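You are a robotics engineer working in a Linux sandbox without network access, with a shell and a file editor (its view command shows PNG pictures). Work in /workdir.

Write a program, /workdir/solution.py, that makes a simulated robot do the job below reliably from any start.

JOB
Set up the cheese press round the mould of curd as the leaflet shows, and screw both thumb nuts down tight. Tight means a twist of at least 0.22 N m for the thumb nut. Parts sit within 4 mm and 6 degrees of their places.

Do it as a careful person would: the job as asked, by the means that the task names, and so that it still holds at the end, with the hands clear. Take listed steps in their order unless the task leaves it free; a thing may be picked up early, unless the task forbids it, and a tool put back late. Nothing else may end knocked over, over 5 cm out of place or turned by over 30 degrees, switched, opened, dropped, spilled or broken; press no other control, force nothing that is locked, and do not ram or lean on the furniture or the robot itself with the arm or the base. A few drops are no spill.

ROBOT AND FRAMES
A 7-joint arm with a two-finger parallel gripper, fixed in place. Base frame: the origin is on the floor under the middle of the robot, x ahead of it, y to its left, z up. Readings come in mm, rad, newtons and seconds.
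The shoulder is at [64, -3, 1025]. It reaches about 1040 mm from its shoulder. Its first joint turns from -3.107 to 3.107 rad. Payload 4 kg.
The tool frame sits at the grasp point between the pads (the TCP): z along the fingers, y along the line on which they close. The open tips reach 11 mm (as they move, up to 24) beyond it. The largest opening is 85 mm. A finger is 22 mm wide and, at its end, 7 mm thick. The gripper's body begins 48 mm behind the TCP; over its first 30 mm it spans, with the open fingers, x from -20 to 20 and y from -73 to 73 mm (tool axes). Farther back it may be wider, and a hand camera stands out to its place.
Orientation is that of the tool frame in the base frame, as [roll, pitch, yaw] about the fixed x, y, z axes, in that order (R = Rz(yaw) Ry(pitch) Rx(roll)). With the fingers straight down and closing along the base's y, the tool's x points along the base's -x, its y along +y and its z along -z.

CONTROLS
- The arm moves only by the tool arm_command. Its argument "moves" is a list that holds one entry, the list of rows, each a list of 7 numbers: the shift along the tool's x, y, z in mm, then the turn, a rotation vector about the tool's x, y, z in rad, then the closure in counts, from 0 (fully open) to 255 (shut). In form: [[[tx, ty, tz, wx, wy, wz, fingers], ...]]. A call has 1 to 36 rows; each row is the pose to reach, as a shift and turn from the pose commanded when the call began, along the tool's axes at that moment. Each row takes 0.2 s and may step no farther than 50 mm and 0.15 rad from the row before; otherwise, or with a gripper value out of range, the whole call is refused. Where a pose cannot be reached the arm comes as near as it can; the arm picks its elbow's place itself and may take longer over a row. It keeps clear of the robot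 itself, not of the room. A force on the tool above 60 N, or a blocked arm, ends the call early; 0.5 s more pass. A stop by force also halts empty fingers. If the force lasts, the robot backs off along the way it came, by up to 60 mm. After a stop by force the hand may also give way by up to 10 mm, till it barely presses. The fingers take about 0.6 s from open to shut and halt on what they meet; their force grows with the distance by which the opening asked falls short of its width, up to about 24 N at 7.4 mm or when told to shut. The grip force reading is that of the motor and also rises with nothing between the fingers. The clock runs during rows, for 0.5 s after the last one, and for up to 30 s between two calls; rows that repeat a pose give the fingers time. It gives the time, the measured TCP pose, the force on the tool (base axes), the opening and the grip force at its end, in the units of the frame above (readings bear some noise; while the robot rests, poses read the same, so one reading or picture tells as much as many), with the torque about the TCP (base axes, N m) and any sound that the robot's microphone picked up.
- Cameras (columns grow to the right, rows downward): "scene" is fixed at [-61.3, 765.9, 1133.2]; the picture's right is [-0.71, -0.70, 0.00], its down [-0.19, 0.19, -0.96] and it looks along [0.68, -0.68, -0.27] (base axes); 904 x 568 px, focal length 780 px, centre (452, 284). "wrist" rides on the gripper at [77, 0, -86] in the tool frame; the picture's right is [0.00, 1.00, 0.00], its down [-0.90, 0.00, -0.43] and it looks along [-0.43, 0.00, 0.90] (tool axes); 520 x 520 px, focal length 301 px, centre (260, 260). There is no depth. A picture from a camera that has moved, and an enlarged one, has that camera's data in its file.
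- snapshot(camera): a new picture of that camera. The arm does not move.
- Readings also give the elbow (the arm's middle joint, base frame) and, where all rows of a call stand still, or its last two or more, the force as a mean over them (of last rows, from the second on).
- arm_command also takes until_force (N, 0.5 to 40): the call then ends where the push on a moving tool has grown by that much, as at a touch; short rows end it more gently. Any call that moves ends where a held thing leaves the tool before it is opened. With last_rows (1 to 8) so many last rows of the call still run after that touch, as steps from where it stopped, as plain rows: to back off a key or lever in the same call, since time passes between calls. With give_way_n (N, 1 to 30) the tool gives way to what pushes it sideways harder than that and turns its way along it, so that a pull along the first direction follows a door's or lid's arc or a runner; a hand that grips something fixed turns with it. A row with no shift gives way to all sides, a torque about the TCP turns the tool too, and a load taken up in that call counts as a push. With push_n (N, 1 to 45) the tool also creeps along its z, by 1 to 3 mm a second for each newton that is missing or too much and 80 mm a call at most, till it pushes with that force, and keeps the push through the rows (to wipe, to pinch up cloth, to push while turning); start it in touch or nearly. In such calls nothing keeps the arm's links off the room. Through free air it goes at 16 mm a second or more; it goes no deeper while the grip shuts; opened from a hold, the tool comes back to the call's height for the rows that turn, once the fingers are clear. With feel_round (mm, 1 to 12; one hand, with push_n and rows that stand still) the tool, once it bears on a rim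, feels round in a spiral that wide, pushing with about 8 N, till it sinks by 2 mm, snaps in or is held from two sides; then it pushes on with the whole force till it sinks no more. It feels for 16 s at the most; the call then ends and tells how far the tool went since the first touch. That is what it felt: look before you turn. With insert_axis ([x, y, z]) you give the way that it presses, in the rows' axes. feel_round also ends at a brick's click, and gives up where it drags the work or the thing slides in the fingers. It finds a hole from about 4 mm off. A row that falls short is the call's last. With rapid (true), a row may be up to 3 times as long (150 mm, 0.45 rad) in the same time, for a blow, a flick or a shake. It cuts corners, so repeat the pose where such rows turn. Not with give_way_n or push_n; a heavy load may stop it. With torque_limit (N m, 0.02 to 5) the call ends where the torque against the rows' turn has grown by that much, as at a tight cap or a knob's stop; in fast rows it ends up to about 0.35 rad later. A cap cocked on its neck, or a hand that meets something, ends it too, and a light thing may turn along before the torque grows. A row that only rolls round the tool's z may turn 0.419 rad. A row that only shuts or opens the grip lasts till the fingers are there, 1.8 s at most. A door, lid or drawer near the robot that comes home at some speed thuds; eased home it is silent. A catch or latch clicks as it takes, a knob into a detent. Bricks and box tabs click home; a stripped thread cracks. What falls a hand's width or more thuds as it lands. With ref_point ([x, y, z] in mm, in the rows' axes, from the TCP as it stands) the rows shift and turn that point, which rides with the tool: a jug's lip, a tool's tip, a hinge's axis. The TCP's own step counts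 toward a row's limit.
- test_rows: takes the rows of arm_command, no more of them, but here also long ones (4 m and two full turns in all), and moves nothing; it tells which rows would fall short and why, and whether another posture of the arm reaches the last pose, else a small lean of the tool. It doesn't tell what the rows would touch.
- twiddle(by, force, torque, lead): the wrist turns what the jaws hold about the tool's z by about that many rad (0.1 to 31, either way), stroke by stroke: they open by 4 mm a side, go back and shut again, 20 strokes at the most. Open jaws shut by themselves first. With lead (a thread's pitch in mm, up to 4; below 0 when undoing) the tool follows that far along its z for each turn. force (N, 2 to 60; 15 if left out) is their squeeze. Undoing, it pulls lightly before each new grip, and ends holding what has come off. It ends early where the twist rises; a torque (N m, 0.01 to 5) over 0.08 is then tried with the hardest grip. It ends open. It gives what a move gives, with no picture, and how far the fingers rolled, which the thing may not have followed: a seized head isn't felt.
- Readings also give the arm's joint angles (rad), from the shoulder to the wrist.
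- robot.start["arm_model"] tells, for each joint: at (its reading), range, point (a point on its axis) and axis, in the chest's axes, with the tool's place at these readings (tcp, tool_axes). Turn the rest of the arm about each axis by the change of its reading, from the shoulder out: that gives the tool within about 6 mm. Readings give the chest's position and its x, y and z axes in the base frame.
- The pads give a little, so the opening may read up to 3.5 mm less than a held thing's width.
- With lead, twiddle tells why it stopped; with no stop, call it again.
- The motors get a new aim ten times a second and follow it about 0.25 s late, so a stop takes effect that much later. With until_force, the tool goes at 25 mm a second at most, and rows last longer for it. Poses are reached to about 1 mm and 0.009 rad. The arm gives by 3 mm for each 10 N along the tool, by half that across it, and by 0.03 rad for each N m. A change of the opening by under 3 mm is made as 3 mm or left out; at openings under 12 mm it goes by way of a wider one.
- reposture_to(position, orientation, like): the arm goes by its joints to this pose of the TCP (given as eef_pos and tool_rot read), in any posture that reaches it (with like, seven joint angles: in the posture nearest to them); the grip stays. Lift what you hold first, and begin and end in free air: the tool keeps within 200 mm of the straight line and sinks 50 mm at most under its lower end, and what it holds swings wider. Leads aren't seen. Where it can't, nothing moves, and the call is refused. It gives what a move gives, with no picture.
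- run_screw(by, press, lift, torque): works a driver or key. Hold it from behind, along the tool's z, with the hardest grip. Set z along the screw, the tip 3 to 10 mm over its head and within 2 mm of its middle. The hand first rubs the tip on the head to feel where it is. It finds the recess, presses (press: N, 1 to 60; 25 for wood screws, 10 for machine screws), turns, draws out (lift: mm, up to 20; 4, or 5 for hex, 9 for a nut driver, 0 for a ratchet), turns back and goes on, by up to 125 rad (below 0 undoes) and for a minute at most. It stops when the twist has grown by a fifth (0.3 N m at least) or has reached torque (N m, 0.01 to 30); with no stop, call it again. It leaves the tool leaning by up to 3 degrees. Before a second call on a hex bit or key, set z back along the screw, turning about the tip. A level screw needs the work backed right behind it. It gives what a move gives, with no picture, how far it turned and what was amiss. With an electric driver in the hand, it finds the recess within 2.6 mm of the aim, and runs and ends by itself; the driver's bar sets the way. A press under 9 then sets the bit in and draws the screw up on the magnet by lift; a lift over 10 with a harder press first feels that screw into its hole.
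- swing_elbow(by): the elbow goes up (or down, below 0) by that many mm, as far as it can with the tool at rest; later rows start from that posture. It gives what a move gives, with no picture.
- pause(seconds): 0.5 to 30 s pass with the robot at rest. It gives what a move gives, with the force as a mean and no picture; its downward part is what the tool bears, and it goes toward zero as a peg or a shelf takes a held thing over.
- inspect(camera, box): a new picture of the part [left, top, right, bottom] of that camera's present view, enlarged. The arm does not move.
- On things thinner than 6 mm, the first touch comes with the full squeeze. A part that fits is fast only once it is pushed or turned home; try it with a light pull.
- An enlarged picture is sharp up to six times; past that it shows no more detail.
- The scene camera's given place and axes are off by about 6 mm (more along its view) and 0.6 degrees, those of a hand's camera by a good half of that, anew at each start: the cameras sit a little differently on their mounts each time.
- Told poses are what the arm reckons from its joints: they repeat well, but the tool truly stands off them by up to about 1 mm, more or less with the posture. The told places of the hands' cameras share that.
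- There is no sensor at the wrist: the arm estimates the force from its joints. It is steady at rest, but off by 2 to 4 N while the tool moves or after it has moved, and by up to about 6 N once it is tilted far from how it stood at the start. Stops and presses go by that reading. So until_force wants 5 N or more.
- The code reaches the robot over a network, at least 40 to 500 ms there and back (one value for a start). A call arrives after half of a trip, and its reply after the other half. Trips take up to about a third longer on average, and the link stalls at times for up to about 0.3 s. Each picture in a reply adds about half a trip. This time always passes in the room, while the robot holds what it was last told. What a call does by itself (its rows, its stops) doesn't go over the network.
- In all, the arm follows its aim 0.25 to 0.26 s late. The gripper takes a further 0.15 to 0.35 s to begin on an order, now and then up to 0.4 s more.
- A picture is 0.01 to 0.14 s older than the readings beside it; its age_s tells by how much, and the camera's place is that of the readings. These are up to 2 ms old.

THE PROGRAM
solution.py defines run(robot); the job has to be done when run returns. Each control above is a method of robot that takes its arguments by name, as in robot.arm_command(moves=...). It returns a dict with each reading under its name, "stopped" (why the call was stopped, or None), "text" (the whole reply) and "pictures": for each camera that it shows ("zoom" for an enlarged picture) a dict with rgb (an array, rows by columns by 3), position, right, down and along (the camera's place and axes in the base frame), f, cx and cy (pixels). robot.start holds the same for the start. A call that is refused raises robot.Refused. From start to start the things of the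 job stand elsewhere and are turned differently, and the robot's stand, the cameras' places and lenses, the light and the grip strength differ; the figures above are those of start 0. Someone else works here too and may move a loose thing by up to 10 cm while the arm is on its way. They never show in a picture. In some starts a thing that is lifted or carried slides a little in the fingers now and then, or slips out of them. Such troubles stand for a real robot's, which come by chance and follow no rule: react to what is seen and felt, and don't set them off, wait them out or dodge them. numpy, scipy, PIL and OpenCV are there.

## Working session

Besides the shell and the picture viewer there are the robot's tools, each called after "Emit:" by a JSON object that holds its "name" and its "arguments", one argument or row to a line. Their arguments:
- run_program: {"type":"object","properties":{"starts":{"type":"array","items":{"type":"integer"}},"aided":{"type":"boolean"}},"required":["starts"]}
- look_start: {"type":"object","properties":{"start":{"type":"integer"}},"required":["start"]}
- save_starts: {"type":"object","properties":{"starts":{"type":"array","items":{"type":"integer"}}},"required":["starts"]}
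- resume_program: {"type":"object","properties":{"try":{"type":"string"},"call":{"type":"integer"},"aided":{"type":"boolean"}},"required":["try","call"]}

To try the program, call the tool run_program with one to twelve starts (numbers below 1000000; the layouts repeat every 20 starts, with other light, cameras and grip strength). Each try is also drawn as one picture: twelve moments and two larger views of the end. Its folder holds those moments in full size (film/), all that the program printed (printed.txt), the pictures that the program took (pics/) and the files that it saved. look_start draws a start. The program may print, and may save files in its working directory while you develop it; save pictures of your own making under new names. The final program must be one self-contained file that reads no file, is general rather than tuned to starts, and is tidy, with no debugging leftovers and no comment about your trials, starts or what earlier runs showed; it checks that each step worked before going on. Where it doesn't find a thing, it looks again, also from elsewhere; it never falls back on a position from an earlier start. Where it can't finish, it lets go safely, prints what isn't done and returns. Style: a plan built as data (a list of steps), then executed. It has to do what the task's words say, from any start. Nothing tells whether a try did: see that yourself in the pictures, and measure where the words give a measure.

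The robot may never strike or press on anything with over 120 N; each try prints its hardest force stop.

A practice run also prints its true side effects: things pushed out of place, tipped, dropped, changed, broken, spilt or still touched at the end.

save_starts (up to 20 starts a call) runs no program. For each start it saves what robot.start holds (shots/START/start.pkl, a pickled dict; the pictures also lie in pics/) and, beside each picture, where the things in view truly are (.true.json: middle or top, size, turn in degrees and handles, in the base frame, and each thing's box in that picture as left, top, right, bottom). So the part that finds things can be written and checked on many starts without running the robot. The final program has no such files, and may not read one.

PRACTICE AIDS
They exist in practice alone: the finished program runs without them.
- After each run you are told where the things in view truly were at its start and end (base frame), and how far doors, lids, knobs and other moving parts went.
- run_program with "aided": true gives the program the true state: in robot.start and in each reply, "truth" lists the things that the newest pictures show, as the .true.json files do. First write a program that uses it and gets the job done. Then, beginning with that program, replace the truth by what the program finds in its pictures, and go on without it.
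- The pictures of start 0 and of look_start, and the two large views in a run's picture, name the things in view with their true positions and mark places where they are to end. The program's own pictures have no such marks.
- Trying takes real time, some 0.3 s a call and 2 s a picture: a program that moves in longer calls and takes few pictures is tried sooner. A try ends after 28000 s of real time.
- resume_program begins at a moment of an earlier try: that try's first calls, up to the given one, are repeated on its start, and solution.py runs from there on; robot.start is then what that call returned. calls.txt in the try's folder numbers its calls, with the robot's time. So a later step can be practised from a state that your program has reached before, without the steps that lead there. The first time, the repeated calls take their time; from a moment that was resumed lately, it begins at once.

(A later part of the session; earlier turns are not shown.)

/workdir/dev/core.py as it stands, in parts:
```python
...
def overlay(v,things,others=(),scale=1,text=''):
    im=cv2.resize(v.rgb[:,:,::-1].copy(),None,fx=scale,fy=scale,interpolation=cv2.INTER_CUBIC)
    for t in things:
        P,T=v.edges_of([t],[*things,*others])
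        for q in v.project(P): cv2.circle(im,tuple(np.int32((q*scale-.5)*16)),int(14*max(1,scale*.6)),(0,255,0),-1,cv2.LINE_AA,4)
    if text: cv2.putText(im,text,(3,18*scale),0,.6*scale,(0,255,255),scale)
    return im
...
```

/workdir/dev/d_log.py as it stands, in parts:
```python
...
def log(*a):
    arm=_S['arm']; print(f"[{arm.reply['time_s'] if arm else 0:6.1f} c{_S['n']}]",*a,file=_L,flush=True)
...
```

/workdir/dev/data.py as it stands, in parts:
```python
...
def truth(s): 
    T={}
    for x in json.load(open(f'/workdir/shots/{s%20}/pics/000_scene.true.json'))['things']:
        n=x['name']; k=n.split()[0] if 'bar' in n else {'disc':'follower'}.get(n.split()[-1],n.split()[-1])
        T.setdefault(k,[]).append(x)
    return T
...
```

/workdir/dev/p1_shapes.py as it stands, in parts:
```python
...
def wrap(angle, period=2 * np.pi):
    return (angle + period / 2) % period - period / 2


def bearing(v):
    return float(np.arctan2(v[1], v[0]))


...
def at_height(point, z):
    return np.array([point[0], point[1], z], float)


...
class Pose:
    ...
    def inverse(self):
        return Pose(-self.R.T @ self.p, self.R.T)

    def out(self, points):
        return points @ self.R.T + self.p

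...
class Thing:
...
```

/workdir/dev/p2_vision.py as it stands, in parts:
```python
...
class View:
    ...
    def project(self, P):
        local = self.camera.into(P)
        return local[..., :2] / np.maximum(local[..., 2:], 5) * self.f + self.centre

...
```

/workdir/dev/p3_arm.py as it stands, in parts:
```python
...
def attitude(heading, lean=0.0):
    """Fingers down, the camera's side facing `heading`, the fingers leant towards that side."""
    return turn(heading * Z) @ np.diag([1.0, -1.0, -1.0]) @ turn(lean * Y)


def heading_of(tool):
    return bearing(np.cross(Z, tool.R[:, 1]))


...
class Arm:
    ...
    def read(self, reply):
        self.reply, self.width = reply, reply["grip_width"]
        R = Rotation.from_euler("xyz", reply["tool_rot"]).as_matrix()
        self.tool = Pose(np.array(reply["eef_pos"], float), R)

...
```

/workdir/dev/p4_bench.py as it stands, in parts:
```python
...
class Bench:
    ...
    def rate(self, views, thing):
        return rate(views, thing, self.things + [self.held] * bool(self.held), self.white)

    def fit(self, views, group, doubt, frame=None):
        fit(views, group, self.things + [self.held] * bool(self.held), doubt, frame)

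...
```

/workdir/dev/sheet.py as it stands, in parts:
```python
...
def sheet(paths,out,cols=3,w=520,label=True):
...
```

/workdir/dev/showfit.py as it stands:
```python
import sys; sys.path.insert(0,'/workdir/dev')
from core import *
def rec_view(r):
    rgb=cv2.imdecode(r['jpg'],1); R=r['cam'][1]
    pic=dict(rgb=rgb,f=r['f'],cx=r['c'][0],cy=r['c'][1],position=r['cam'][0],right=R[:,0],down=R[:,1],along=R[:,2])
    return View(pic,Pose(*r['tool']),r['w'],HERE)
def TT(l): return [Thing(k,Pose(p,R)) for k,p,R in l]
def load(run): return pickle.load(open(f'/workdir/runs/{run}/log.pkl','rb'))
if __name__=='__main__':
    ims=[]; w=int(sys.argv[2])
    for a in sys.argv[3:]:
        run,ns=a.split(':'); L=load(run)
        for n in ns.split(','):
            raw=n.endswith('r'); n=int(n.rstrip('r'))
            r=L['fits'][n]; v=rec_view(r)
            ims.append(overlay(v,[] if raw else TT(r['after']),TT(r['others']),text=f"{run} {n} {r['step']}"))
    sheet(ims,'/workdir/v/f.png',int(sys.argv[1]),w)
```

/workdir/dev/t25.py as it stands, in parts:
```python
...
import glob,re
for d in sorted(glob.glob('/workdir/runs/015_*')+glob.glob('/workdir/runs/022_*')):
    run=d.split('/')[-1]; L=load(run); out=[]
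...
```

View /workdir/start0/pics/000_scene.png

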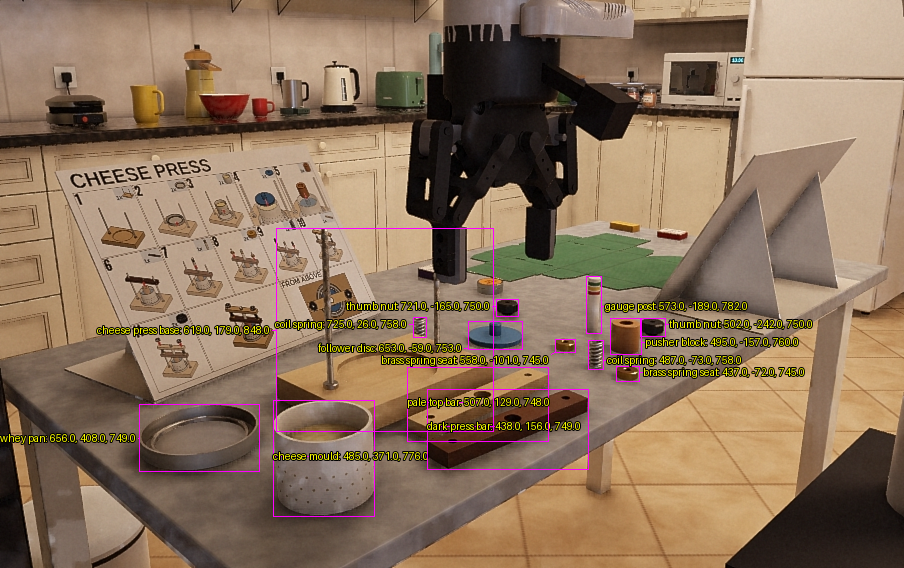

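```bash
cd /workdir/dev && python3 sm.py 022; ls /workdir/runs | tail -20; ls /workdir/runs/022_start36 /workdir/runs/022_start36/film
```

```text
022_start22 blocked {'spring 2': 1, 'pale bar': 1} repost 8 tw 15.0 15.0 15.0 15.0 13.1T 7.0T 0.0T 0.0T
  c144 dark bar: TROUBLE pick the fingers met something at the dark bar
  c169 dark bar: survey 8 clutter 1628 missing ['nut']
  c312 spring 2: fit#77 put spring moved [1.0 0.5 5.0] deg [ 0.5 -1.9 -0.0] 0.64/0.63/0.38 
  c368 nut 2: TROUBLE put the nut 2 was not found
  c399 nut 2: survey 1 clutter 1628 missing []
  end 1406.9s c528 real 1761
022_start24 blocked {} repost 9 tw 15.0 15.0 15.0 15.0 11.8T 6.2T 0.1T 0.0T
  c63 pan: set down at [677.3 473.1 740.0]
  c221 seat 1: stop stopped in row 7: the held thing left the tool; the commanded pose is  [602.8, -2.8, 922.8] F [-0.2, 1.8, -1.3] w 0.0
  c221 seat 1: SOUND heard: thud
  c221 seat 1: TROUBLE insert the part slipped out of the fingers
  c244 seat 1: survey 7 clutter 1345 missing []
  c299 spring 1: stop stopped in row 6: the held thing left the tool; the commanded pose is  [517.3, 110.5, 917.1] F [0.5, -0.1, 0.3] w 0.0
  c299 spring 1: TROUBLE insert the part slipped out of the fingers
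  c329 spring 1: survey 5 clutter 1345 missing []
  end 1482.7s c553 real 1826
022_start25 blocked {} repost 7 tw 
  c62 pan: set down at [652.6 509.9 740.0]
  c118 follower: fit#17 confirm follower moved [-1.6  2.0  0.0] deg [0.0 0.0 0.0] 0.00/0.09/0.28 
  c118 follower: TROUBLE pick the follower is not where it was seen
  c142 follower: survey 11 clutter 1723 missing []
  c177 block: stop stopped in row 4: the held thing left the tool; the commanded pose is  [557.2, -89.0, 1044.5] F [-1.7, -1.1, 0.0] w 28.1
  c177 block: SOUND heard: thud
  c177 block: TROUBLE insert the arm stopped: stopped in row 4: the held thing left the tool; the commanded pose is now the measured one
  c177 block: set down at [ 538.6 -162.4  740.0]
  c178 block: SOUND heard: thud
  c178 block: TROUBLE set_down the part slipped out of the fingers
  c207 block: survey 9 clutter 1723 missing ['block']
  c207 block: TROUBLE put the block was not found
  c230 block: survey 9 clutter 1723 missing ['block']
  c230 block: TROUBLE put the block was not found
  c260 block: survey 9 clutter 1723 missing ['block']
  c260 block: TROUBLE put the block was not found
  end 450.3s c260 real 556
022_start27 blocked {} repost 15 tw 15.0 15.0 15.0 15.0 12.2T 6.2T 0.0T 0.0T 0.0T 0.0T 0.0T
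  c63 pan: set down at [665.1 493.1 740.0]
  c186 dark bar: fit#39 follow_press base moved [-4.5  0.0  0.0] deg [ 0.0  0.0 -0.0] 0.77/0.24/0.15 
  c209 post: fit#46 follow_press base moved [-3.1  0.0  0.0] deg [ 0.0  0.0 -0.0] 0.72/0.35/0.15 
  c231 seat 1: fit#54 put seat moved [-0.9 -0.7 -4.8] deg [ 1.7 -0.3 -0.0] 0.67/0.61/0.38 
  c253 seat 2: fit#60 follow_press base moved [-4.8  0.6  0.0] deg [0.0 0.0 0.1] 0.78/0.27/0.16 
  c253 seat 2: fit#61 put seat moved [ 2.2 -1.6  4.7] deg [ 0.0  0.6 -0.0] 0.58/0.51/0.45 
  c288 spring 2: fit#71 measure_hold spring moved [-3.2  1.4  4.5] deg [-0.3  1.1  0.2] 0.55/0.54/0.38 
  c306 pale bar: stop stopped in row 10: the held thing left the tool; the commanded pose is [508.1, 185.8, 990.9] F [0.8, -0.6, -0.9] w 0.0
  c306 pale bar: SOUND heard: thud
  c306 pale bar: TROUBLE insert the part slipped out of the fingers
  c330 pale bar: survey 3 clutter 1373 missing []
  c478 tightening of the nuts: fit#127 follow_press base moved [-5.3 -0.1  0.0] deg [0.0 0.0 0.1] 0.74/0.26/0.16 
  c482 tightening of the nuts: TROUBLE tighten a nut is not on its rod
  c512 tightening of the nuts: survey 0 clutter 1372 missing []
  c545 tightening of the nuts: fit#139 follow_press base moved [-5.3  0.1  0.0] deg [0.0 0.0 0.0] 0.75/0.27/0.16 
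  c549 tightening of the nuts: TROUBLE tighten a nut is not on its rod
  c572 tightening of the nuts: survey 0 clutter 1372 missing []
  c575 tightening of the nuts: fit#143 follow_press base moved [-4.6 -0.1  0.0] deg [0.0 0.0 0.1] 0.76/0.26/0.15 
  c596 tightening of the nuts: TROUBLE tighten the fingers met something at a nut
  c627 tightening of the nuts: survey 0 clutter 1372 missing []
  c630 tightening of the nuts: fit#151 follow_press base moved [-4.7  0.1  0.0] deg [0.0 0.0 0.0] 0.74/0.26/0.16 
  c651 tightening of the nuts: TROUBLE tighten the fingers met something at a nut
  c674 tightening of the nuts: survey 0 clutter 1372 missing []
  c677 tightening of the nuts: fit#159 follow_press base moved [-4.6  0.0  0.0] deg [0.0 0.0 0.2] 0.76/0.25/0.16 
  c696 tightening of the nuts: TROUBLE tighten a nut is not on its rod
  end 1566.8s c696 real 1945
022_start28 blocked {} repost 11 tw 
  c52 pan: TROUBLE put the pan cannot be reached
  c75 pan: TROUBLE put the pan cannot be reached
  c106 pan: TROUBLE put the pan cannot be reached
  c130 pan: TROUBLE put the pan cannot be reached
  c161 pan: TROUBLE put the pan cannot be reached
  end 351.4s c161 real 476
022_start29 blocked {'seat 1': 1, 'pale bar': 8} repost 3 tw 15.0 15.0 15.0 15.0 13.2T 9.4T 0.0T 0.4T
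  end 1296.4s c515 real 1845
022_start30 blocked {'seat 1': 1, 'pale bar': 1} repost 7 tw 15.0 15.0 15.0 15.0 12.7T 6.7T 0.0T 0.0T
  c196 seat 1: fit#47 confirm seat moved [0.4 3.6 0.0] deg [0.0 0.0 0.0] 0.05/0.01/0.53 
  c196 seat 1: TROUBLE pick the seat is not where it was seen
  c221 seat 1: survey 7 clutter 1440 missing []
  end 1410.8s c501 real 1771
022_start31 blocked {'seat 1': 1, 'pale bar': 4} repost 2 tw 15.0 15.0 15.0 15.0 12.6T 6.9T 0.0T 0.0T
  c60 pan: set down at [736.3 376.5 740.0]
  c69 pan: fit#2 confirm pan moved [-4.1 -3.7  0.0] deg [0.0 0.0 0.0] 0.80/0.70/0.48 
  c349 pale bar: fit#103 follow_press base moved [-0.0 -2.6  0.0] deg [0.0 0.0 0.1] 0.82/0.44/0.15 
  end 1170.6s c499 real 1652
022_start32 blocked {'seat 2': 1} repost 4 tw 15.0 15.0 15.0 15.0 13.3T 6.1T 0.0T 0.0T
  c222 seat 2: stop stopped in row 4: the held thing left the tool; the commanded pose is  [639.0, -156.2, 1020.2] F [-0.7, -0.1, 0.0] w 0.0
  c222 seat 2: SOUND heard: thud
  c222 seat 2: TROUBLE insert the part slipped out of the fingers
  c246 seat 2: survey 6 clutter 1420 missing []
  end 1180.4s c493 real 1715
022_start33 blocked {'pale bar': 2} repost 12 tw 
  c64 pan: stop stopped in row 6: the held thing left the tool; the commanded pose is  [546.5, 505.4, 909.7] F [0.0, -2.0, -1.6] w 0.0
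  c64 pan: TROUBLE insert the part slipped out of the fingers
  c94 pan: fit#3 confirm pan moved [3.1 4.0 0.0] deg [0.0 0.0 0.0] 0.00/0.63/0.30 
  c94 pan: TROUBLE pick the pan is not where it was seen
  c161 mould: fit#13 measure_hold mould moved [-0.5  2.1  4.2] deg [-0.7 -0.0  0.0] 0.78/0.43/0.32 
  c428 nut 2: stop stopped in row 11: the held thing left the tool; the commanded pose is [491.2, -42.4, 1017.0] F [0.8, -1.6, -2.3] w 23.9
  c428 nut 2: SOUND heard: thud
  c428 nut 2: TROUBLE insert the arm stopped: stopped in row 11: the held thing left the tool; the commanded pose is now the measured one
  c428 nut 2: set down at [491.9 -42.5 740.0]
  c429 nut 2: TROUBLE set_down the part slipped out of the fingers
  c452 nut 2: survey 0 clutter 1734 missing ['nut']
  c452 nut 2: TROUBLE put the nut 2 was not found
  c482 nut 2: survey 1 clutter 1734 missing []
  c489 nut 2: fit#108 confirm nut moved [ 2.8 -0.6  0.0] deg [0.0 0.0 0.0] 0.50/0.58/0.55 
  c496 nut 2: fit#109 measure_hold nut moved [-5.4  0.5  5.2] deg [ 0.0 -1.0 -0.0] 0.60/0.54/0.55 
  c503 nut 2: fit#113 put nut moved [ -0.9  -1.2 -10.2] deg [ 0.9  0.2 -0.0] 0.67/0.69/0.54 
  c503 nut 2: TROUBLE put the nut 2 did not stay in its place
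  c527 nut 2: survey 0 clutter 1734 missing ['nut']
  c527 nut 2: TROUBLE put the nut 2 was not found
  end 968.1s c527 real 969
022_start35 blocked {'nut 2': 1} repost 7 tw 15.0 15.0 15.0 15.0 13.0T 6.2T 0.0T 0.0T
  c242 spring 1: fit#61 confirm spring moved [3.8 3.8 0.0] deg [0.0 0.0 0.0] 0.02/0.92/0.39 
  c242 spring 1: TROUBLE pick the spring is not where it was seen
  c266 spring 1: survey 5 clutter 1636 missing []
  end 1211.6s c493 real 1680
022_start36 blocked {} repost 9 tw 
  c129 block: stop stopped in row 8: the held thing left the tool; the commanded pose is  [761.0, -117.4, 973.8] F [-0.1, -0.9, -0.7] w 0.0
  c129 block: SOUND heard: thud
  c129 block: TROUBLE insert the part slipped out of the fingers
  c152 block: survey 9 clutter 1117 missing ['block']
  c152 block: TROUBLE put the block was not found
  c182 block: survey 9 clutter 1117 missing ['block']
  c182 block: TROUBLE put the block was not found
  c205 block: survey 10 clutter 1092 missing []
  c209 block: fit#23 confirm block moved [ 2.7 -0.6  0.0] deg [0.0 0.0 0.0] 0.50/0.17/0.47 
  c212 block: fit#24 confirm block moved [ 2.9 -0.2  0.0] deg [0.0 0.0 0.0] 0.39/0.09/0.46 
  c212 block: TROUBLE pick the block is not where it was seen
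  c243 block: survey 9 clutter 1092 missing ['block']
  c243 block: TROUBLE put the block was not found
  end 427.5s c243 real 533
015_start3
015_start6
016_start0
017_start0
018_start0
019_start0
020_start0
021_start0
022_start22
022_start24
022_start25
022_start27
022_start28
022_start29
022_start30
022_start31
022_start32
022_start33
022_start35
022_start36
/workdir/runs/022_start36:
calls.txt
film
film.png
joints.txt
log.pkl
log.txt
pics
printed.txt
solution.py

/workdir/runs/022_start36/film:
00_0s.png
01_22s.png
02_47s.png
03_92s.png
04_111s.png
05_138s.png
06_174s.png
07_207s.png
08_245s.png
09_294s.png
10_374s.png
11_428s.png
```

```bash
cd /workdir/runs && for s in 29 31; do sed -n '/== pale bar/,/== nut 1/p' 022_start$s/log.txt | cut -c1-150 | sed 's/stopped in row//; s/the push on the tool grew by.*as much as was asked//' ; done | head -90
```

```text
[ 535.7 c284] == pale bar
[ 535.7 c284]   grip lean 0.0 roll 1.4 at [512.8  65.3]
[ 544.1 c288]   fit#77 confirm pale bar moved [ 0.0 -0.6  0.0] deg [ 0.0  0.0 -0.1] 0.92/0.60/0.32 
[ 549.5 c291]   fit#78 confirm pale bar moved [-0.2  0.5  0.0] deg [0.0 0.0 0.1] 0.89/0.45/0.23 
[ 558.3 c297]   fit#79 measure_hold pale bar moved [-0.4  0.1  0.3] deg [ 0.0 -0.1 -0.2] 0.78/0.30/0.23 
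[ 558.3 c297]   fit#80 measure_goal base moved [ 0.0 -0.8  0.0] deg [ 0.0  0.0 -0.0] 0.82/0.44/0.02 0.00/0.00/0.00 
[ 558.3 c298]   fit#81 measure_goal rod moved [-0.6 -0.1  0.0] deg [0.0 0.0 0.0] 0.00/0.00/0.00 0.58/0.45/0.13 
[ 561.0 c300]   fit#82 measure_hold pale bar moved [ 0.1  0.3 -0.5] deg [-0.0 -1.4 -0.1] 0.76/0.31/0.24 
[ 561.0 c300]   fit#83 measure_goal base moved [-0.3  0.5  0.0] deg [0.0 0.0 0.0] 0.82/0.45/0.03 0.00/0.00/0.00 
[ 561.0 c301]   fit#84 measure_goal rod moved [0.7 0.3 0.0] deg [0.0 0.0 0.0] 0.00/0.00/0.00 0.45/0.34/0.04 
[ 563.0 c303]   stop  10: the force on the tool changed by as much as was ask [644.6, 115.9, 986.3] F [0.9, 0.4, 0.9] w 34.0
[ 565.7 c303]   BLOCKED
[ 569.1 c307]   fit#85 measure_hold pale bar moved [ 0.1 -0.3  0.5] deg [ 0.0  1.1 -0.0] 0.80/0.31/0.23 
[ 569.1 c307]   fit#86 measure_goal base moved [ 0.2 -0.3 -0.0] deg [ 0.0  0.0 -0.0] 0.83/0.43/0.02 0.00/0.00/0.00 
[ 569.1 c308]   fit#87 measure_goal rod moved [-0.6 -0.1  0.0] deg [0.0 0.0 0.0] 0.00/0.00/0.00 0.52/0.43/0.13 
[ 571.8 c310]   fit#88 measure_hold pale bar moved [0.4 0.3 0.2] deg [-0.0 -1.0 -0.1] 0.77/0.32/0.24 
[ 571.8 c310]   fit#89 measure_goal base moved [ 0.0 -0.1  0.0] deg [0.0 0.0 0.0] 0.83/0.43/0.03 0.00/0.00/0.00 
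[ 571.8 c311]   fit#90 measure_goal rod moved [0.8 0.5 0.0] deg [0.0 0.0 0.0] 0.00/0.00/0.00 0.49/0.36/0.03 
[ 577.2 c314]   fit#91 measure_hold pale bar moved [-0.3 -0.5 -0.2] deg [0.0 1.1 0.0] 0.81/0.31/0.23 
[ 577.2 c314]   BLOCKED
[ 580.5 c317]   fit#92 measure_hold pale bar moved [-0.2 -0.0 -0.5] deg [ 0.1 -1.2  0.1] 0.76/0.29/0.24 
[ 580.5 c317]   fit#93 measure_goal base moved [-0.2  0.0  0.0] deg [ 0.0  0.0 -0.0] 0.83/0.44/0.03 0.00/0.00/0.00 
[ 580.5 c318]   fit#94 measure_goal rod moved [-0.1 -0.1  0.0] deg [0.0 0.0 0.0] 0.00/0.00/0.00 0.52/0.41/0.02 
[ 586.0 c321]   fit#95 measure_hold pale bar moved [0.1 0.2 0.6] deg [-0.0  1.5 -0.0] 0.79/0.32/0.22 
[ 586.0 c321]   BLOCKED
[ 589.2 c324]   fit#96 measure_hold pale bar moved [-0.7 -0.4  0.3] deg [-0.0 -0.7  0.0] 0.76/0.30/0.24 
[ 589.2 c324]   fit#97 measure_goal base moved [0.2 1.0 0.0] deg [ 0.0  0.0 -0.0] 0.81/0.41/0.03 0.00/0.00/0.00 
[ 589.2 c325]   fit#98 measure_goal rod moved [-0.5 -0.6  0.0] deg [0.0 0.0 0.0] 0.00/0.00/0.00 0.26/0.39/0.12 
[ 591.1 c327]   stop  11: the force on the tool changed by as much as was ask [644.5, 116.7, 986.1] F [0.9, 0.6, 0.9] w 34.0
[ 594.0 c327]   BLOCKED
[ 596.4 c330]   fit#99 measure_hold pale bar moved [ 0.4  0.0 -0.6] deg [ 0.0  0.8 -0.0] 0.78/0.30/0.23 
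[ 596.4 c330]   fit#100 measure_goal base moved [-0.1  0.1  0.0] deg [0.0 0.0 0.0] 0.79/0.43/0.03 0.00/0.00/0.00 
[ 596.4 c331]   fit#101 measure_goal rod moved [1.1 0.9 0.0] deg [0.0 0.0 0.0] 0.00/0.00/0.00 0.43/0.26/0.02 
[ 598.4 c333]   stop  12: the force on the tool changed by as much as was ask [646.2, 117.7, 985.9] F [1.8, -0.3, -0.5] w 34.0
[ 601.5 c333]   BLOCKED
[ 603.9 c336]   fit#102 measure_hold pale bar moved [ 0.3  0.2 -0.2] deg [ 0.0 -0.2  0.1] 0.77/0.31/0.23 
[ 603.9 c336]   fit#103 measure_goal base moved [0.5 0.4 0.0] deg [0.0 0.0 0.0] 0.77/0.45/0.03 0.00/0.00/0.00 
[ 603.9 c337]   fit#104 measure_goal rod moved [0.9 0.7 0.0] deg [0.0 0.0 0.0] 0.00/0.00/0.00 0.41/0.28/0.03 
[ 605.9 c339]   stop  11: the force on the tool changed by as much as was ask [645.3, 117.2, 986.2] F [-0.1, -0.5, 0.3] w 34.0
[ 608.9 c339]   BLOCKED
[ 611.1 c342]   fit#105 measure_hold pale bar moved [-1.3 -0.0  0.5] deg [ 0.1 -0.9 -0.0] 0.77/0.31/0.24 
[ 611.1 c342]   fit#106 measure_goal base moved [-0.3 -0.1  0.0] deg [ 0.0  0.0 -0.0] 0.79/0.46/0.03 0.00/0.00/0.00 
[ 611.1 c343]   fit#107 measure_goal rod moved [-0.4  0.7  0.0] deg [0.0 0.0 0.0] 0.00/0.00/0.00 0.41/0.27/0.11 
[ 613.0 c345]   stop  12: the force on the tool changed by as much as was ask [645.2, 118.3, 986.4] F [0.4, -0.8, 1.3] w 34.0
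[ 616.1 c345]   BLOCKED
[ 618.3 c348]   fit#108 measure_hold pale bar moved [ 1.2 -0.3 -0.5] deg [ 0.0  0.9 -0.0] 0.76/0.32/0.23 
[ 618.3 c348]   fit#109 measure_goal base moved [-0.0 -0.2  0.0] deg [0.0 0.0 0.0] 0.78/0.44/0.03 0.00/0.00/0.00 
[ 618.3 c349]   fit#110 measure_goal rod moved [-0.3  0.9  0.0] deg [0.0 0.0 0.0] 0.00/0.00/0.00 0.34/0.35/0.01 
[ 620.1 c351]   stop  11: the force on the tool changed by as much as was ask [644.8, 117.7, 986.0] F [1.1, 0.4, 0.7] w 34.0
[ 623.1 c351]   BLOCKED
[ 625.3 c354]   fit#111 measure_hold pale bar moved [-0.0  0.2  0.2] deg [0.0 0.1 0.0] 0.79/0.30/0.23 
[ 625.3 c354]   fit#112 measure_goal base moved [-0.1  0.4  0.0] deg [ 0.0  0.0 -0.0] 0.79/0.45/0.03 0.00/0.00/0.00 
[ 625.3 c355]   fit#113 measure_goal rod moved [-1.5 -0.3  0.0] deg [0.0 0.0 0.0] 0.00/0.00/0.00 0.43/0.35/0.03 
[ 630.6 c358]   fit#114 measure_hold pale bar moved [0.2 0.1 0.4] deg [-0.0 -0.7  0.0] 0.79/0.31/0.24 
[ 635.1 c359]   IN dz -0.2 aim -3.6 xy [ 0.7 -0.6] F [-0.1, -0.7, 5.6] w 34.0
[ 644.6 c365]   fit#115 follow_press base moved [-0.3 -1.1  0.0] deg [0.0 0.0 0.1] 0.80/0.55/0.14 
[ 644.6 c365]   fit#116 put pale bar moved [ 1.2  0.0 -0.9] deg [ 0.1 -0.2 -0.0] 0.69/0.74/0.44 
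[ 644.6 c365] == nut 1
[ 496.3 c295] == pale bar
[ 496.3 c295]   grip lean 0.0 roll 1.2 at [494.6 154.1]
[ 504.1 c299]   fit#79 confirm pale bar moved [-0.1  0.2  0.0] deg [ 0.0  0.0 -0.1] 0.92/0.63/0.33 
[ 509.1 c302]   fit#80 confirm pale bar moved [ 0.2 -0.2  0.0] deg [0.0 0.0 0.0] 0.88/0.45/0.24 
[ 517.0 c308]   fit#81 measure_hold pale bar moved [-0.6  1.5 -0.5] deg [-0.0 -1.0  0.0] 0.83/0.20/0.23 
[ 517.0 c308]   fit#82 measure_goal base moved [0.5 0.8 0.0] deg [ 0.0  0.0 -0.6] 0.76/0.38/0.02 0.00/0.00/0.00 
[ 517.0 c309]   fit#83 measure_goal rod moved [-1.5 -0.3  0.0] deg [0.0 0.0 0.0] 0.00/0.00/0.00 0.48/0.35/0.13 
[ 519.4 c311]   fit#84 measure_hold pale bar moved [ 0.7  0.1 -0.3] deg [-0.1 -0.3  0.1] 0.78/0.22/0.23 
[ 519.4 c311]   fit#85 measure_goal base moved [-0.2  1.0  0.0] deg [0.0 0.0 0.5] 0.80/0.37/0.03 0.00/0.00/0.00 
[ 519.4 c312]   fit#86 measure_goal rod moved [-1.2  0.2  0.0] deg [0.0 0.0 0.0] 0.00/0.00/0.00 0.38/0.53/0.15 
[ 520.9 c314]   stop  11: the force on the tool changed by as much as was ask [640.3, 148.6, 985.5] F [0.5, -1.3, 0.7] w 34.0
[ 523.7 c314]   BLOCKED
[ 526.8 c318]   fit#87 measure_hold pale bar moved [-0.0 -0.3  0.6] deg [ 0.0  0.7 -0.1] 0.79/0.23/0.24 
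[ 526.8 c318]   fit#88 measure_goal base moved [-0.0 -0.7  0.0] deg [ 0.0  0.0 -0.3] 0.79/0.39/0.02 0.00/0.00/0.00 
[ 526.8 c319]   fit#89 measure_goal rod moved [-1.0 -0.3  0.0] deg [0.0 0.0 0.0] 0.00/0.00/0.00 0.48/0.35/0.13 
[ 529.2 c321]   fit#90 measure_hold pale bar moved [-0.5 -0.0 -0.2] deg [-0.0 -0.3  0.0] 0.76/0.23/0.24 
[ 529.2 c321]   fit#91 measure_goal base moved [-0.6 -0.4  0.0] deg [0.0 0.0 0.4] 0.83/0.39/0.03 0.00/0.00/0.00 
[ 529.2 c322]   fit#92 measure_goal rod moved [-0.7  1.1  0.0] deg [0.0 0.0 0.0] 0.00/0.00/0.00 0.45/0.48/0.19 
[ 530.7 c324]   stop  11: the force on the tool changed by as much as was ask [640.9, 149.1, 985.4] F [-0.5, -1.7, 0.2] w 34.0
[ 533.4 c324]   BLOCKED
[ 535.4 c327]   fit#93 measure_hold pale bar moved [ 0.2 -0.1 -0.2] deg [-0.1 -0.6 -0.1] 0.75/0.22/0.23 
[ 535.4 c327]   fit#94 measure_goal base moved [0.4 1.6 0.0] deg [0.0 0.0 0.0] 0.79/0.36/0.03 0.00/0.00/0.00 
[ 535.4 c328]   fit#95 measure_goal rod moved [-0.0  0.4  0.0] deg [0.0 0.0 0.0] 0.00/0.00/0.00 0.17/0.28/0.06 
[ 536.9 c330]   stop  11: the force on the tool changed by as much as was ask [641.8, 148.7, 985.5] F [-0.8, -1.5, 0.3] w 34.0
[ 539.6 c330]   BLOCKED
[ 541.6 c333]   fit#96 measure_hold pale bar moved [ 0.2  0.2 -0.1] deg [0.1 0.3 0.1] 0.75/0.21/0.24 
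[ 541.6 c333]   fit#97 measure_goal base moved [ 0.0 -0.1 -0.0] deg [0.0 0.0 0.1] 0.76/0.43/0.03 0.00/0.00/0.00 
[ 541.6 c334]   fit#98 measure_goal rod moved [-0.9  0.2  0.0] deg [0.0 0.0 0.0] 0.00/0.00/0.00 0.46/0.32/0.05 
[ 543.0 c336]   stop  11: the force on the tool changed by as much as was ask [640.5, 148.7, 985.5] F [-0.1, -1.3, 0.1] w 34.0
[ 545.9 c336]   BLOCKED
[ 547.8 c339]   fit#99 measure_hold pale bar moved [0.0 0.0 0.4] deg [-0.0  0.3 -0.0] 0.73/0.23/0.24 
[ 547.8 c339]   fit#100 measure_goal base moved [ 0.1  0.4 -0.0] deg [ 0.0  0.0 -0.0] 0.77/0.39/0.03 0.00/0.00/0.00 
```

```bash
cd /workdir/dev && cat > t27.py <<'E'
from showfit import *
import os,re
ims=[]
for d in sorted(glob.glob('/workdir/runs/022_*')+glob.glob('/workdir/runs/015_*')):
    run=os.path.basename(d); L=load(run); F=[(i,r) for i,r in enumerate(L['fits']) if r['step']=='pale bar' and r['who']=='measure_goal']
    if not F: continue
    txt=open(d+'/log.txt').read(); seg=txt[txt.rfind('== pale bar'):]; seg=seg[:seg.find('== nut 1')]
    blocks=re.findall(r'\[[\d. -]+ ([\d.]+)\] F.*\n.*BLOCKED',seg); nb=seg.count('BLOCKED')
    (i,r),(j,r2)=F[0],F[1]
    v=rec_view(r); G=TT(r['after']); O=TT(r['others']); post=[t for t in G if t.kind=='post'][0]; base=G[0].pose
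    rods=TT(r2['after']); mid=np.mean([t.pose.p for t in rods],0)
    p=Thing('post',post.pose); oth=[t for t in G+O if t is not post]
    fit([v],[p],oth,[0,0,0,.04,.04,0],Pose(post.pose.p,np.eye(3)))
    top=p.pose.out(85*Z); ax=v.tool.R*[1,1,-1]
    p2=Thing('post',post.pose); fit([v],[p2],oth,[3,3,0,0,0,0])
    print(run,nb,blocks,'post top - rods mid (tool axes)',((top-mid)@v.tool.R)[:2],((p2.pose.p-mid)@v.tool.R)[:2],'%.2f'%rate([v],p,oth,L['white']).edges,'ax',np.round(v.tool.R[:,0]@base.R[:,0]))
    if len(ims)<4 and nb: 
        im=overlay(v,[p],oth,2); c=np.int32(v.project(top)*2); ims.append(im[max(c[1]-200,0):c[1]+200,max(c[0]-200,0):c[0]+200])
sheet(ims,'/workdir/v/f.png',4,300)
E
python3 t27.py
```

```text
015_start0 2 [] post top - rods mid (tool axes) [-0.02  0.45] [0.28 0.69] 0.67 ax 1.0
015_start1 0 [] post top - rods mid (tool axes) [0.59 1.06] [0.76 1.08] 0.68 ax 1.0
015_start14 0 [] post top - rods mid (tool axes) [74.1  -0.72] [39.49 -0.71] 0.74 ax 1.0
015_start3 0 [] post top - rods mid (tool axes) [0.27 0.86] [0.55 1.49] 0.66 ax 1.0
015_start6 1 [] post top - rods mid (tool axes) [-0.23  1.17] [-0.19  1.48] 0.61 ax 1.0
022_start22 1 [] post top - rods mid (tool axes) [-1.13  0.14] [-0.79  0.82] 0.68 ax 1.0
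022_start24 0 [] post top - rods mid (tool axes) [31.26  1.7 ] [16.31  1.44] 0.61 ax 1.0
022_start27 0 [] post top - rods mid (tool axes) [17.25  0.44] [9.25 0.83] 0.64 ax 1.0
022_start29 8 [] post top - rods mid (tool axes) [-1.71  0.82] [-1.19  1.1 ] 0.65 ax 1.0
022_start30 1 [] post top - rods mid (tool axes) [-1.39  2.32] [-0.74  2.1 ] 0.71 ax 1.0
022_start31 4 [] post top - rods mid (tool axes) [-0.19  2.52] [-0.    2.32] 0.65 ax 1.0
022_start32 0 [] post top - rods mid (tool axes) [-0.13  0.74] [-0.02  1.09] 0.70 ax 1.0
022_start33 2 [] post top - rods mid (tool axes) [-2.99 -0.36] [-2.38 -0.41] 0.65 ax 1.0
022_start35 0 [] post top - rods mid (tool axes) [-0.02  0.31] [-0.06  0.79] 0.66 ax 1.0
```

View /workdir/v/f.png

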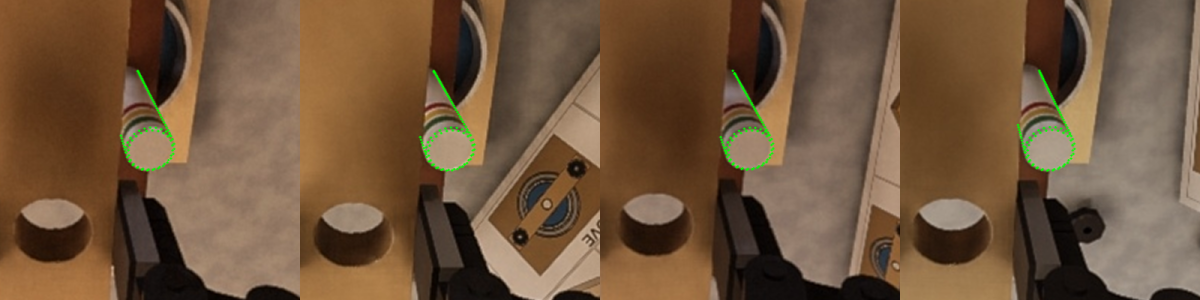

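```bash
cd /workdir/dev && sed -i 's/((top-mid)@v.tool.R)\[:2\],((p2.pose.p-mid)@v.tool.R)\[:2\]/(at_height(top-mid,0)@v.tool.R)[:2],(at_height(p2.pose.p-mid,0)@v.tool.R)[:2],"model",(at_height(post.pose.p-mid,0)@v.tool.R)[:2],"bar tilt",np.degrees((turn_vector(O[-1].pose.R@base.R.T@(np.eye(3) if O[-1].pose.R[:,0]@base.R[:,0]>0 else base.R@turn(np.pi*Z)@base.R.T)))@v.tool.R)/' t27.py && python3 t27.py
```

```text
015_start0 2 [] post top - rods mid (tool axes) [0.16 0.56] [0.38 0.75] model [-0.11  0.75] bar tilt [-0.07 -0.42 -0.03] 0.67 ax 1.0
015_start1 0 [] post top - rods mid (tool axes) [0.95 0.98] [0.96 1.04] model [-0.32  1.34] bar tilt [ 0.02 -0.64 -0.19] 0.68 ax 1.0
015_start14 0 [] post top - rods mid (tool axes) [ 0.05 -0.99] [ 0.03 -0.85] model [-0.23 -0.22] bar tilt [-0.23 -0.66  0.04] 0.74 ax 1.0
015_start3 0 [] post top - rods mid (tool axes) [0.27 1.51] [0.55 1.84] model [0.18 2.02] bar tilt [ 0.22 -0.55 -0.07] 0.66 ax 1.0
015_start6 1 [] post top - rods mid (tool axes) [-0.23  1.82] [-0.19  1.83] model [-0.1   0.85] bar tilt [ 0.2  -0.96  0.33] 0.61 ax 1.0
022_start22 1 [] post top - rods mid (tool axes) [-0.58  0.8 ] [-0.5   1.16] model [-0.71  0.48] bar tilt [ 0.26 -1.18  0.03] 0.68 ax 1.0
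022_start24 0 [] post top - rods mid (tool axes) [-0.61  1.41] [-0.68  1.29] model [-0.38  0.82] bar tilt [-0.13 -1.58  0.12] 0.61 ax 1.0
022_start27 0 [] post top - rods mid (tool axes) [-0.19  1.09] [-0.05  1.18] model [-0.19  0.33] bar tilt [0.17 0.22 0.25] 0.64 ax 1.0
022_start29 8 [] post top - rods mid (tool axes) [-0.43  0.53] [-0.51  0.95] model [-0.63  0.97] bar tilt [-0.05 -0.52 -0.56] 0.65 ax 1.0
022_start30 1 [] post top - rods mid (tool axes) [-0.3   1.66] [-0.16  1.75] model [0.29 1.27] bar tilt [-0.21 -1.36  0.23] 0.71 ax 1.0
022_start31 4 [] post top - rods mid (tool axes) [0.36 2.45] [0.29 2.28] model [-0.28  2.  ] bar tilt [-0.04 -1.15 -0.48] 0.65 ax 1.0
022_start32 0 [] post top - rods mid (tool axes) [-0.13  1.03] [-0.02  1.24] model [0.17 0.45] bar tilt [ 0.08 -0.62  0.38] 0.70 ax 1.0
022_start33 2 [] post top - rods mid (tool axes) [-2.08 -0.65] [-1.9  -0.57] model [-1.18 -0.94] bar tilt [-0.09 -2.61  0.09] 0.65 ax 1.0
022_start35 0 [] post top - rods mid (tool axes) [-0.38  1.15] [-0.25  1.24] model [-0.26  1.04] bar tilt [ 0.28 -0.26  0.42] 0.66 ax 1.0
```

```bash
cd /workdir/dev && cat > t28.py <<'E'
from showfit import *
import os,re
for d in sorted(glob.glob('/workdir/runs/022_*')+glob.glob('/workdir/runs/015_*')):
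    run=os.path.basename(d); L=load(run); s=int(run.split('start')[1])
    yaw=np.radians(data.truth(s%20)['base'][0]['yaw'])
    def y(r): return np.degrees(wrap(bearing(r['after'][0][2][:,0])-yaw,np.pi))
    fp=[y(r) for r in L['fits'] if r['who']=='follow_press' and r['step'] in('block','dark bar','post','seat 1','seat 2','spring 1','spring 2')]
    if not fp: continue
    out=f"{run:12} follow {np.mean(fp):5.2f} sd {np.std(fp):.2f} "
    for st in('dark bar','pale bar'):
        mg=[y(r) for r in L['fits'] if r['who']=='measure_goal' and r['step']==st and r['after'][0][0]=='base'][:4]
        mh=[np.degrees(wrap(bearing(r['after'][0][2][:,0])-bearing(r['tool'][1][:,0]),np.pi)) for r in L['fits'] if r['who']=='measure_hold' and r['step']==st][:3]
        out+=f" | press {np.round(mg,1)} bar {np.round(mh,1)}"
    print(out)
E
python3 t28.py; grep -n "pale bar" ../runs/022_start29/joints.txt | awk '{print $1,$5,$6,$7}' | sed -n 8,48p | tr '\n' ' '
```

```text
015_start0   follow  0.11 sd 0.12  | press [0.4 0.1] bar [ 0. -0.  0.] | press [ 0.  -0.3 -0.   0.1] bar [0. 0. 0.]
015_start1   follow -0.26 sd 0.15  | press [-0.2 -0.2] bar [0.3 0.3 0.3] | press [-0.2 -0.2] bar [-0.1  0.  -0. ]
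015_start14  follow -0.15 sd 0.01  | press [ 0.2 -0.1] bar [-0.3 -0.2 -0.2] | press [-0.  -0.1] bar [-0.1  0.1  0.1]
015_start3   follow -0.05 sd 0.07  | press [-0.1 -0.1] bar [-0.1 -0.1 -0.1] | press [-0.2 -0.1] bar [-0.   0.1  0. ]
015_start6   follow  0.39 sd 0.06  | press [0.5 0.4] bar [0.1 0.  0.1] | press [0.3 0.4 0.6 0.4] bar [-0.2 -0.3 -0.2]
022_start22  follow -0.13 sd 0.02  | press [-0.7 -0.2] bar [-0.2 -0.1 -0.2] | press [-0.2 -0.1 -0.2 -0.1] bar [-0.1 -0.1 -0. ]
022_start24  follow -0.05 sd 0.06  | press [-0.3 -0.1] bar [-0.3 -0.2 -0.3] | press [-0.2 -0.1] bar [-0.2 -0.2 -0.2]
022_start27  follow  0.25 sd 0.04  | press [0.3 0.3] bar [-0.3 -0.4 -0.4] | press [0.3 0.3] bar [-0.1 -0.1 -0.2]
022_start29  follow -0.34 sd 0.09  | press [-0.3 -0.3] bar [-0.3 -0.2 -0.2] | press [-0.3 -0.3 -0.3 -0.3] bar [0.2 0.3 0.3]
022_start30  follow  0.05 sd 0.11  | press [0.5 0.1] bar [-0.2 -0.2 -0.1] | press [-0.2 -0.1 -0.2 -0.5] bar [-0.1 -0.   0. ]
022_start31  follow  0.25 sd 0.05  | press [-0.1  0.2] bar [-0.1 -0.1 -0.1] | press [-0.4  0.1 -0.2  0.2] bar [-0.  -0.1 -0. ]
022_start32  follow -0.56 sd 0.02  | press [-0.4 -0.6] bar [-0.1 -0.  -0. ] | press [-0.2 -0.6] bar [-0. -0. -0.]
022_start33  follow  0.51 sd 0.04  | press [0.6 0.6] bar [-0.  -0.   0.1] | press [0.5 0.6 0.6 0.6] bar [-0.1 -0.   0. ]
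022_start35  follow  0.06 sd 0.03  | press [0.1 0.1] bar [-0.1 -0.1 -0.2] | press [0.1 0.1] bar [-0.1 -0.1 -0.1]
218:294 [512.8, 64.4, 773.8] 219:295 [512.2, 64.5, 1020.8] 220:296 [609.7, 121.8, 1020.0] 221:299 [643.5, 115.9, 991.6] 222:302 [644.4, 116.4, 991.1] 223:303 [644.6, 115.9, 986.3] 224:304 [644.4, 115.9, 994.7] 225:305 [644.0, 116.3, 1020.2] 226:306 [608.6, 120.9, 1019.4] 227:309 [643.7, 115.4, 991.8] 228:312 [644.8, 114.9, 991.9] 229:313 [644.9, 115.3, 978.4] 230:315 [644.4, 115.4, 995.8] 231:316 [645.0, 115.9, 991.3] 232:319 [643.6, 115.4, 991.1] 233:320 [643.8, 115.2, 977.2] 234:322 [644.1, 115.1, 995.1] 235:323 [643.6, 115.1, 990.9] 236:326 [644.0, 117.4, 991.8] 237:327 [644.5, 116.7, 986.1] 238:328 [644.0, 116.6, 995.7] 239:329 [644.8, 117.6, 991.4] 240:332 [646.0, 117.2, 991.3] 241:333 [646.2, 117.7, 985.9] 242:334 [645.9, 117.7, 995.2] 243:335 [645.6, 117.6, 990.9] 244:338 [645.6, 117.7, 990.8] 245:339 [645.3, 117.2, 986.2] 246:340 [644.9, 117.5, 994.5] 247:341 [645.0, 117.6, 990.8] 248:344 [645.0, 118.6, 991.6] 249:345 [645.2, 118.3, 986.4] 250:346 [644.2, 118.6, 995.2] 251:347 [644.6, 118.6, 991.1] 252:350 [644.5, 117.9, 990.7] 253:351 [644.8, 117.7, 986.0] 254:352 [644.5, 117.7, 994.8] 255:353 [644.0, 117.1, 990.6] 256:356 [642.7, 115.4, 991.6] 257:357 [642.9, 116.1, 977.9] 258:359 [643.1, 116.2, 957.3] 
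```

```bash
cd /workdir/dev && cat > t29.py <<'E'
from showfit import *
import os,re
for d in sorted(glob.glob('/workdir/runs/022_*')+glob.glob('/workdir/runs/015_*')):
    run=os.path.basename(d); L=load(run); F=[(i,r) for i,r in enumerate(L['fits']) if r['step']=='pale bar' and r['who']=='measure_goal']
    if not F or run=='022_start27': continue
    (i,r),(j,r2)=F[0],F[1]
    v=rec_view(r); G=TT(r['after']); O=TT(r['others']); post=[t for t in G if t.kind=='post'][0]
    rods=TT(r2['after']); mid=np.mean([t.pose.p for t in rods],0); oth=[t for t in G+O if t is not post]
    p2=Thing('post',post.pose); fit([v],[p2],oth,[3,3,0,0,0,0])
    hold=v.tool.inverse()@O[-1].pose; hole=hold.p; A=attitude(heading_of(v.tool))
    J=[(int(l.split()[0]),eval(l[l.find('['):l.find(']')+1])) for l in open(d+'/joints.txt') if 'pale bar' in l]
    txt=open(d+'/log.txt').read(); seg=txt[txt.rfind('== pale bar'):]; seg=seg[:seg.find('== nut 1')]
    out=[]
    for c,p in J:
        if c>r['call'] and (975<p[2]<988 or p[2]<962) and len(out)<6 and not (out and out[-1][0]=='IN'):
            h=np.array(p)+v.tool.R@hole
            out.append(('B' if p[2]>983 else 'p' if p[2]>970 else 'IN',*(np.round(at_height(h-q,0)@A,1)[:2].tolist() for q in(mid,p2.pose.p))))
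    print(run,*[f'{a} rod{b} post{c};' for a,b,c in out])
E
python3 t29.py
```

```text
015_start0 p rod[-0.4, -0.8] post[-0.8, -1.6]; B rod[-0.3, 1.4] post[-0.7, 0.6]; p rod[-1.4, 0.9] post[-1.8, 0.1]; IN rod[-1.4, 0.9] post[-1.8, 0.1];
015_start1 p rod[0.5, 0.0] post[-0.5, -1.0]; IN rod[0.5, -0.3] post[-0.4, -1.3];
015_start14 p rod[-0.3, -0.4] post[-0.3, 0.4]; IN rod[-0.3, 0.2] post[-0.3, 1.0];
015_start3 p rod[-0.6, 1.9] post[-1.2, 0.1]; IN rod[-0.5, 1.6] post[-1.1, -0.2];
015_start6 B rod[1.1, 0.9] post[1.3, -1.0]; p rod[-0.8, 0.5] post[-0.6, -1.3]; IN rod[-1.2, -0.2] post[-1.0, -2.0];
022_start22 B rod[0.4, -0.3] post[0.9, -1.5]; p rod[0.1, 0.0] post[0.6, -1.2]; IN rod[0.2, 0.4] post[0.7, -0.8];
022_start24 p rod[-0.1, 0.4] post[0.6, -0.9]; IN rod[0.1, 0.9] post[0.8, -0.4];
022_start29 B rod[0.0, 1.1] post[0.5, 0.1]; p rod[-0.5, 1.4] post[-0.0, 0.5]; p rod[-0.8, 0.4] post[-0.3, -0.6]; B rod[0.8, 0.8] post[1.3, -0.1]; B rod[2.0, 2.4] post[2.6, 1.4]; B rod[1.4, 1.6] post[1.9, 0.6];
022_start30 B rod[3.6, 1.2] post[3.7, -0.5]; p rod[-0.4, 0.7] post[-0.3, -1.1]; IN rod[-0.2, 0.7] post[-0.1, -1.1];
022_start31 B rod[0.4, 0.1] post[0.1, -2.2]; B rod[1.0, 0.6] post[0.7, -1.7]; B rod[0.8, 1.5] post[0.5, -0.7]; B rod[0.5, 0.3] post[0.2, -2.0]; p rod[0.4, 1.6] post[0.1, -0.6]; IN rod[0.3, 1.7] post[0.0, -0.6];
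022_start32 p rod[-0.4, 0.5] post[-0.4, -0.7]; IN rod[-0.5, 0.4] post[-0.4, -0.9];
022_start33 B rod[0.6, -0.4] post[2.5, 0.2]; B rod[-0.3, 0.5] post[1.6, 1.0]; p rod[-1.2, -1.0] post[0.7, -0.5]; IN rod[-1.7, -1.6] post[0.2, -1.1];
022_start35 p rod[0.2, -0.4] post[0.5, -1.6]; IN rod[0.4, 0.1] post[0.7, -1.1];
```

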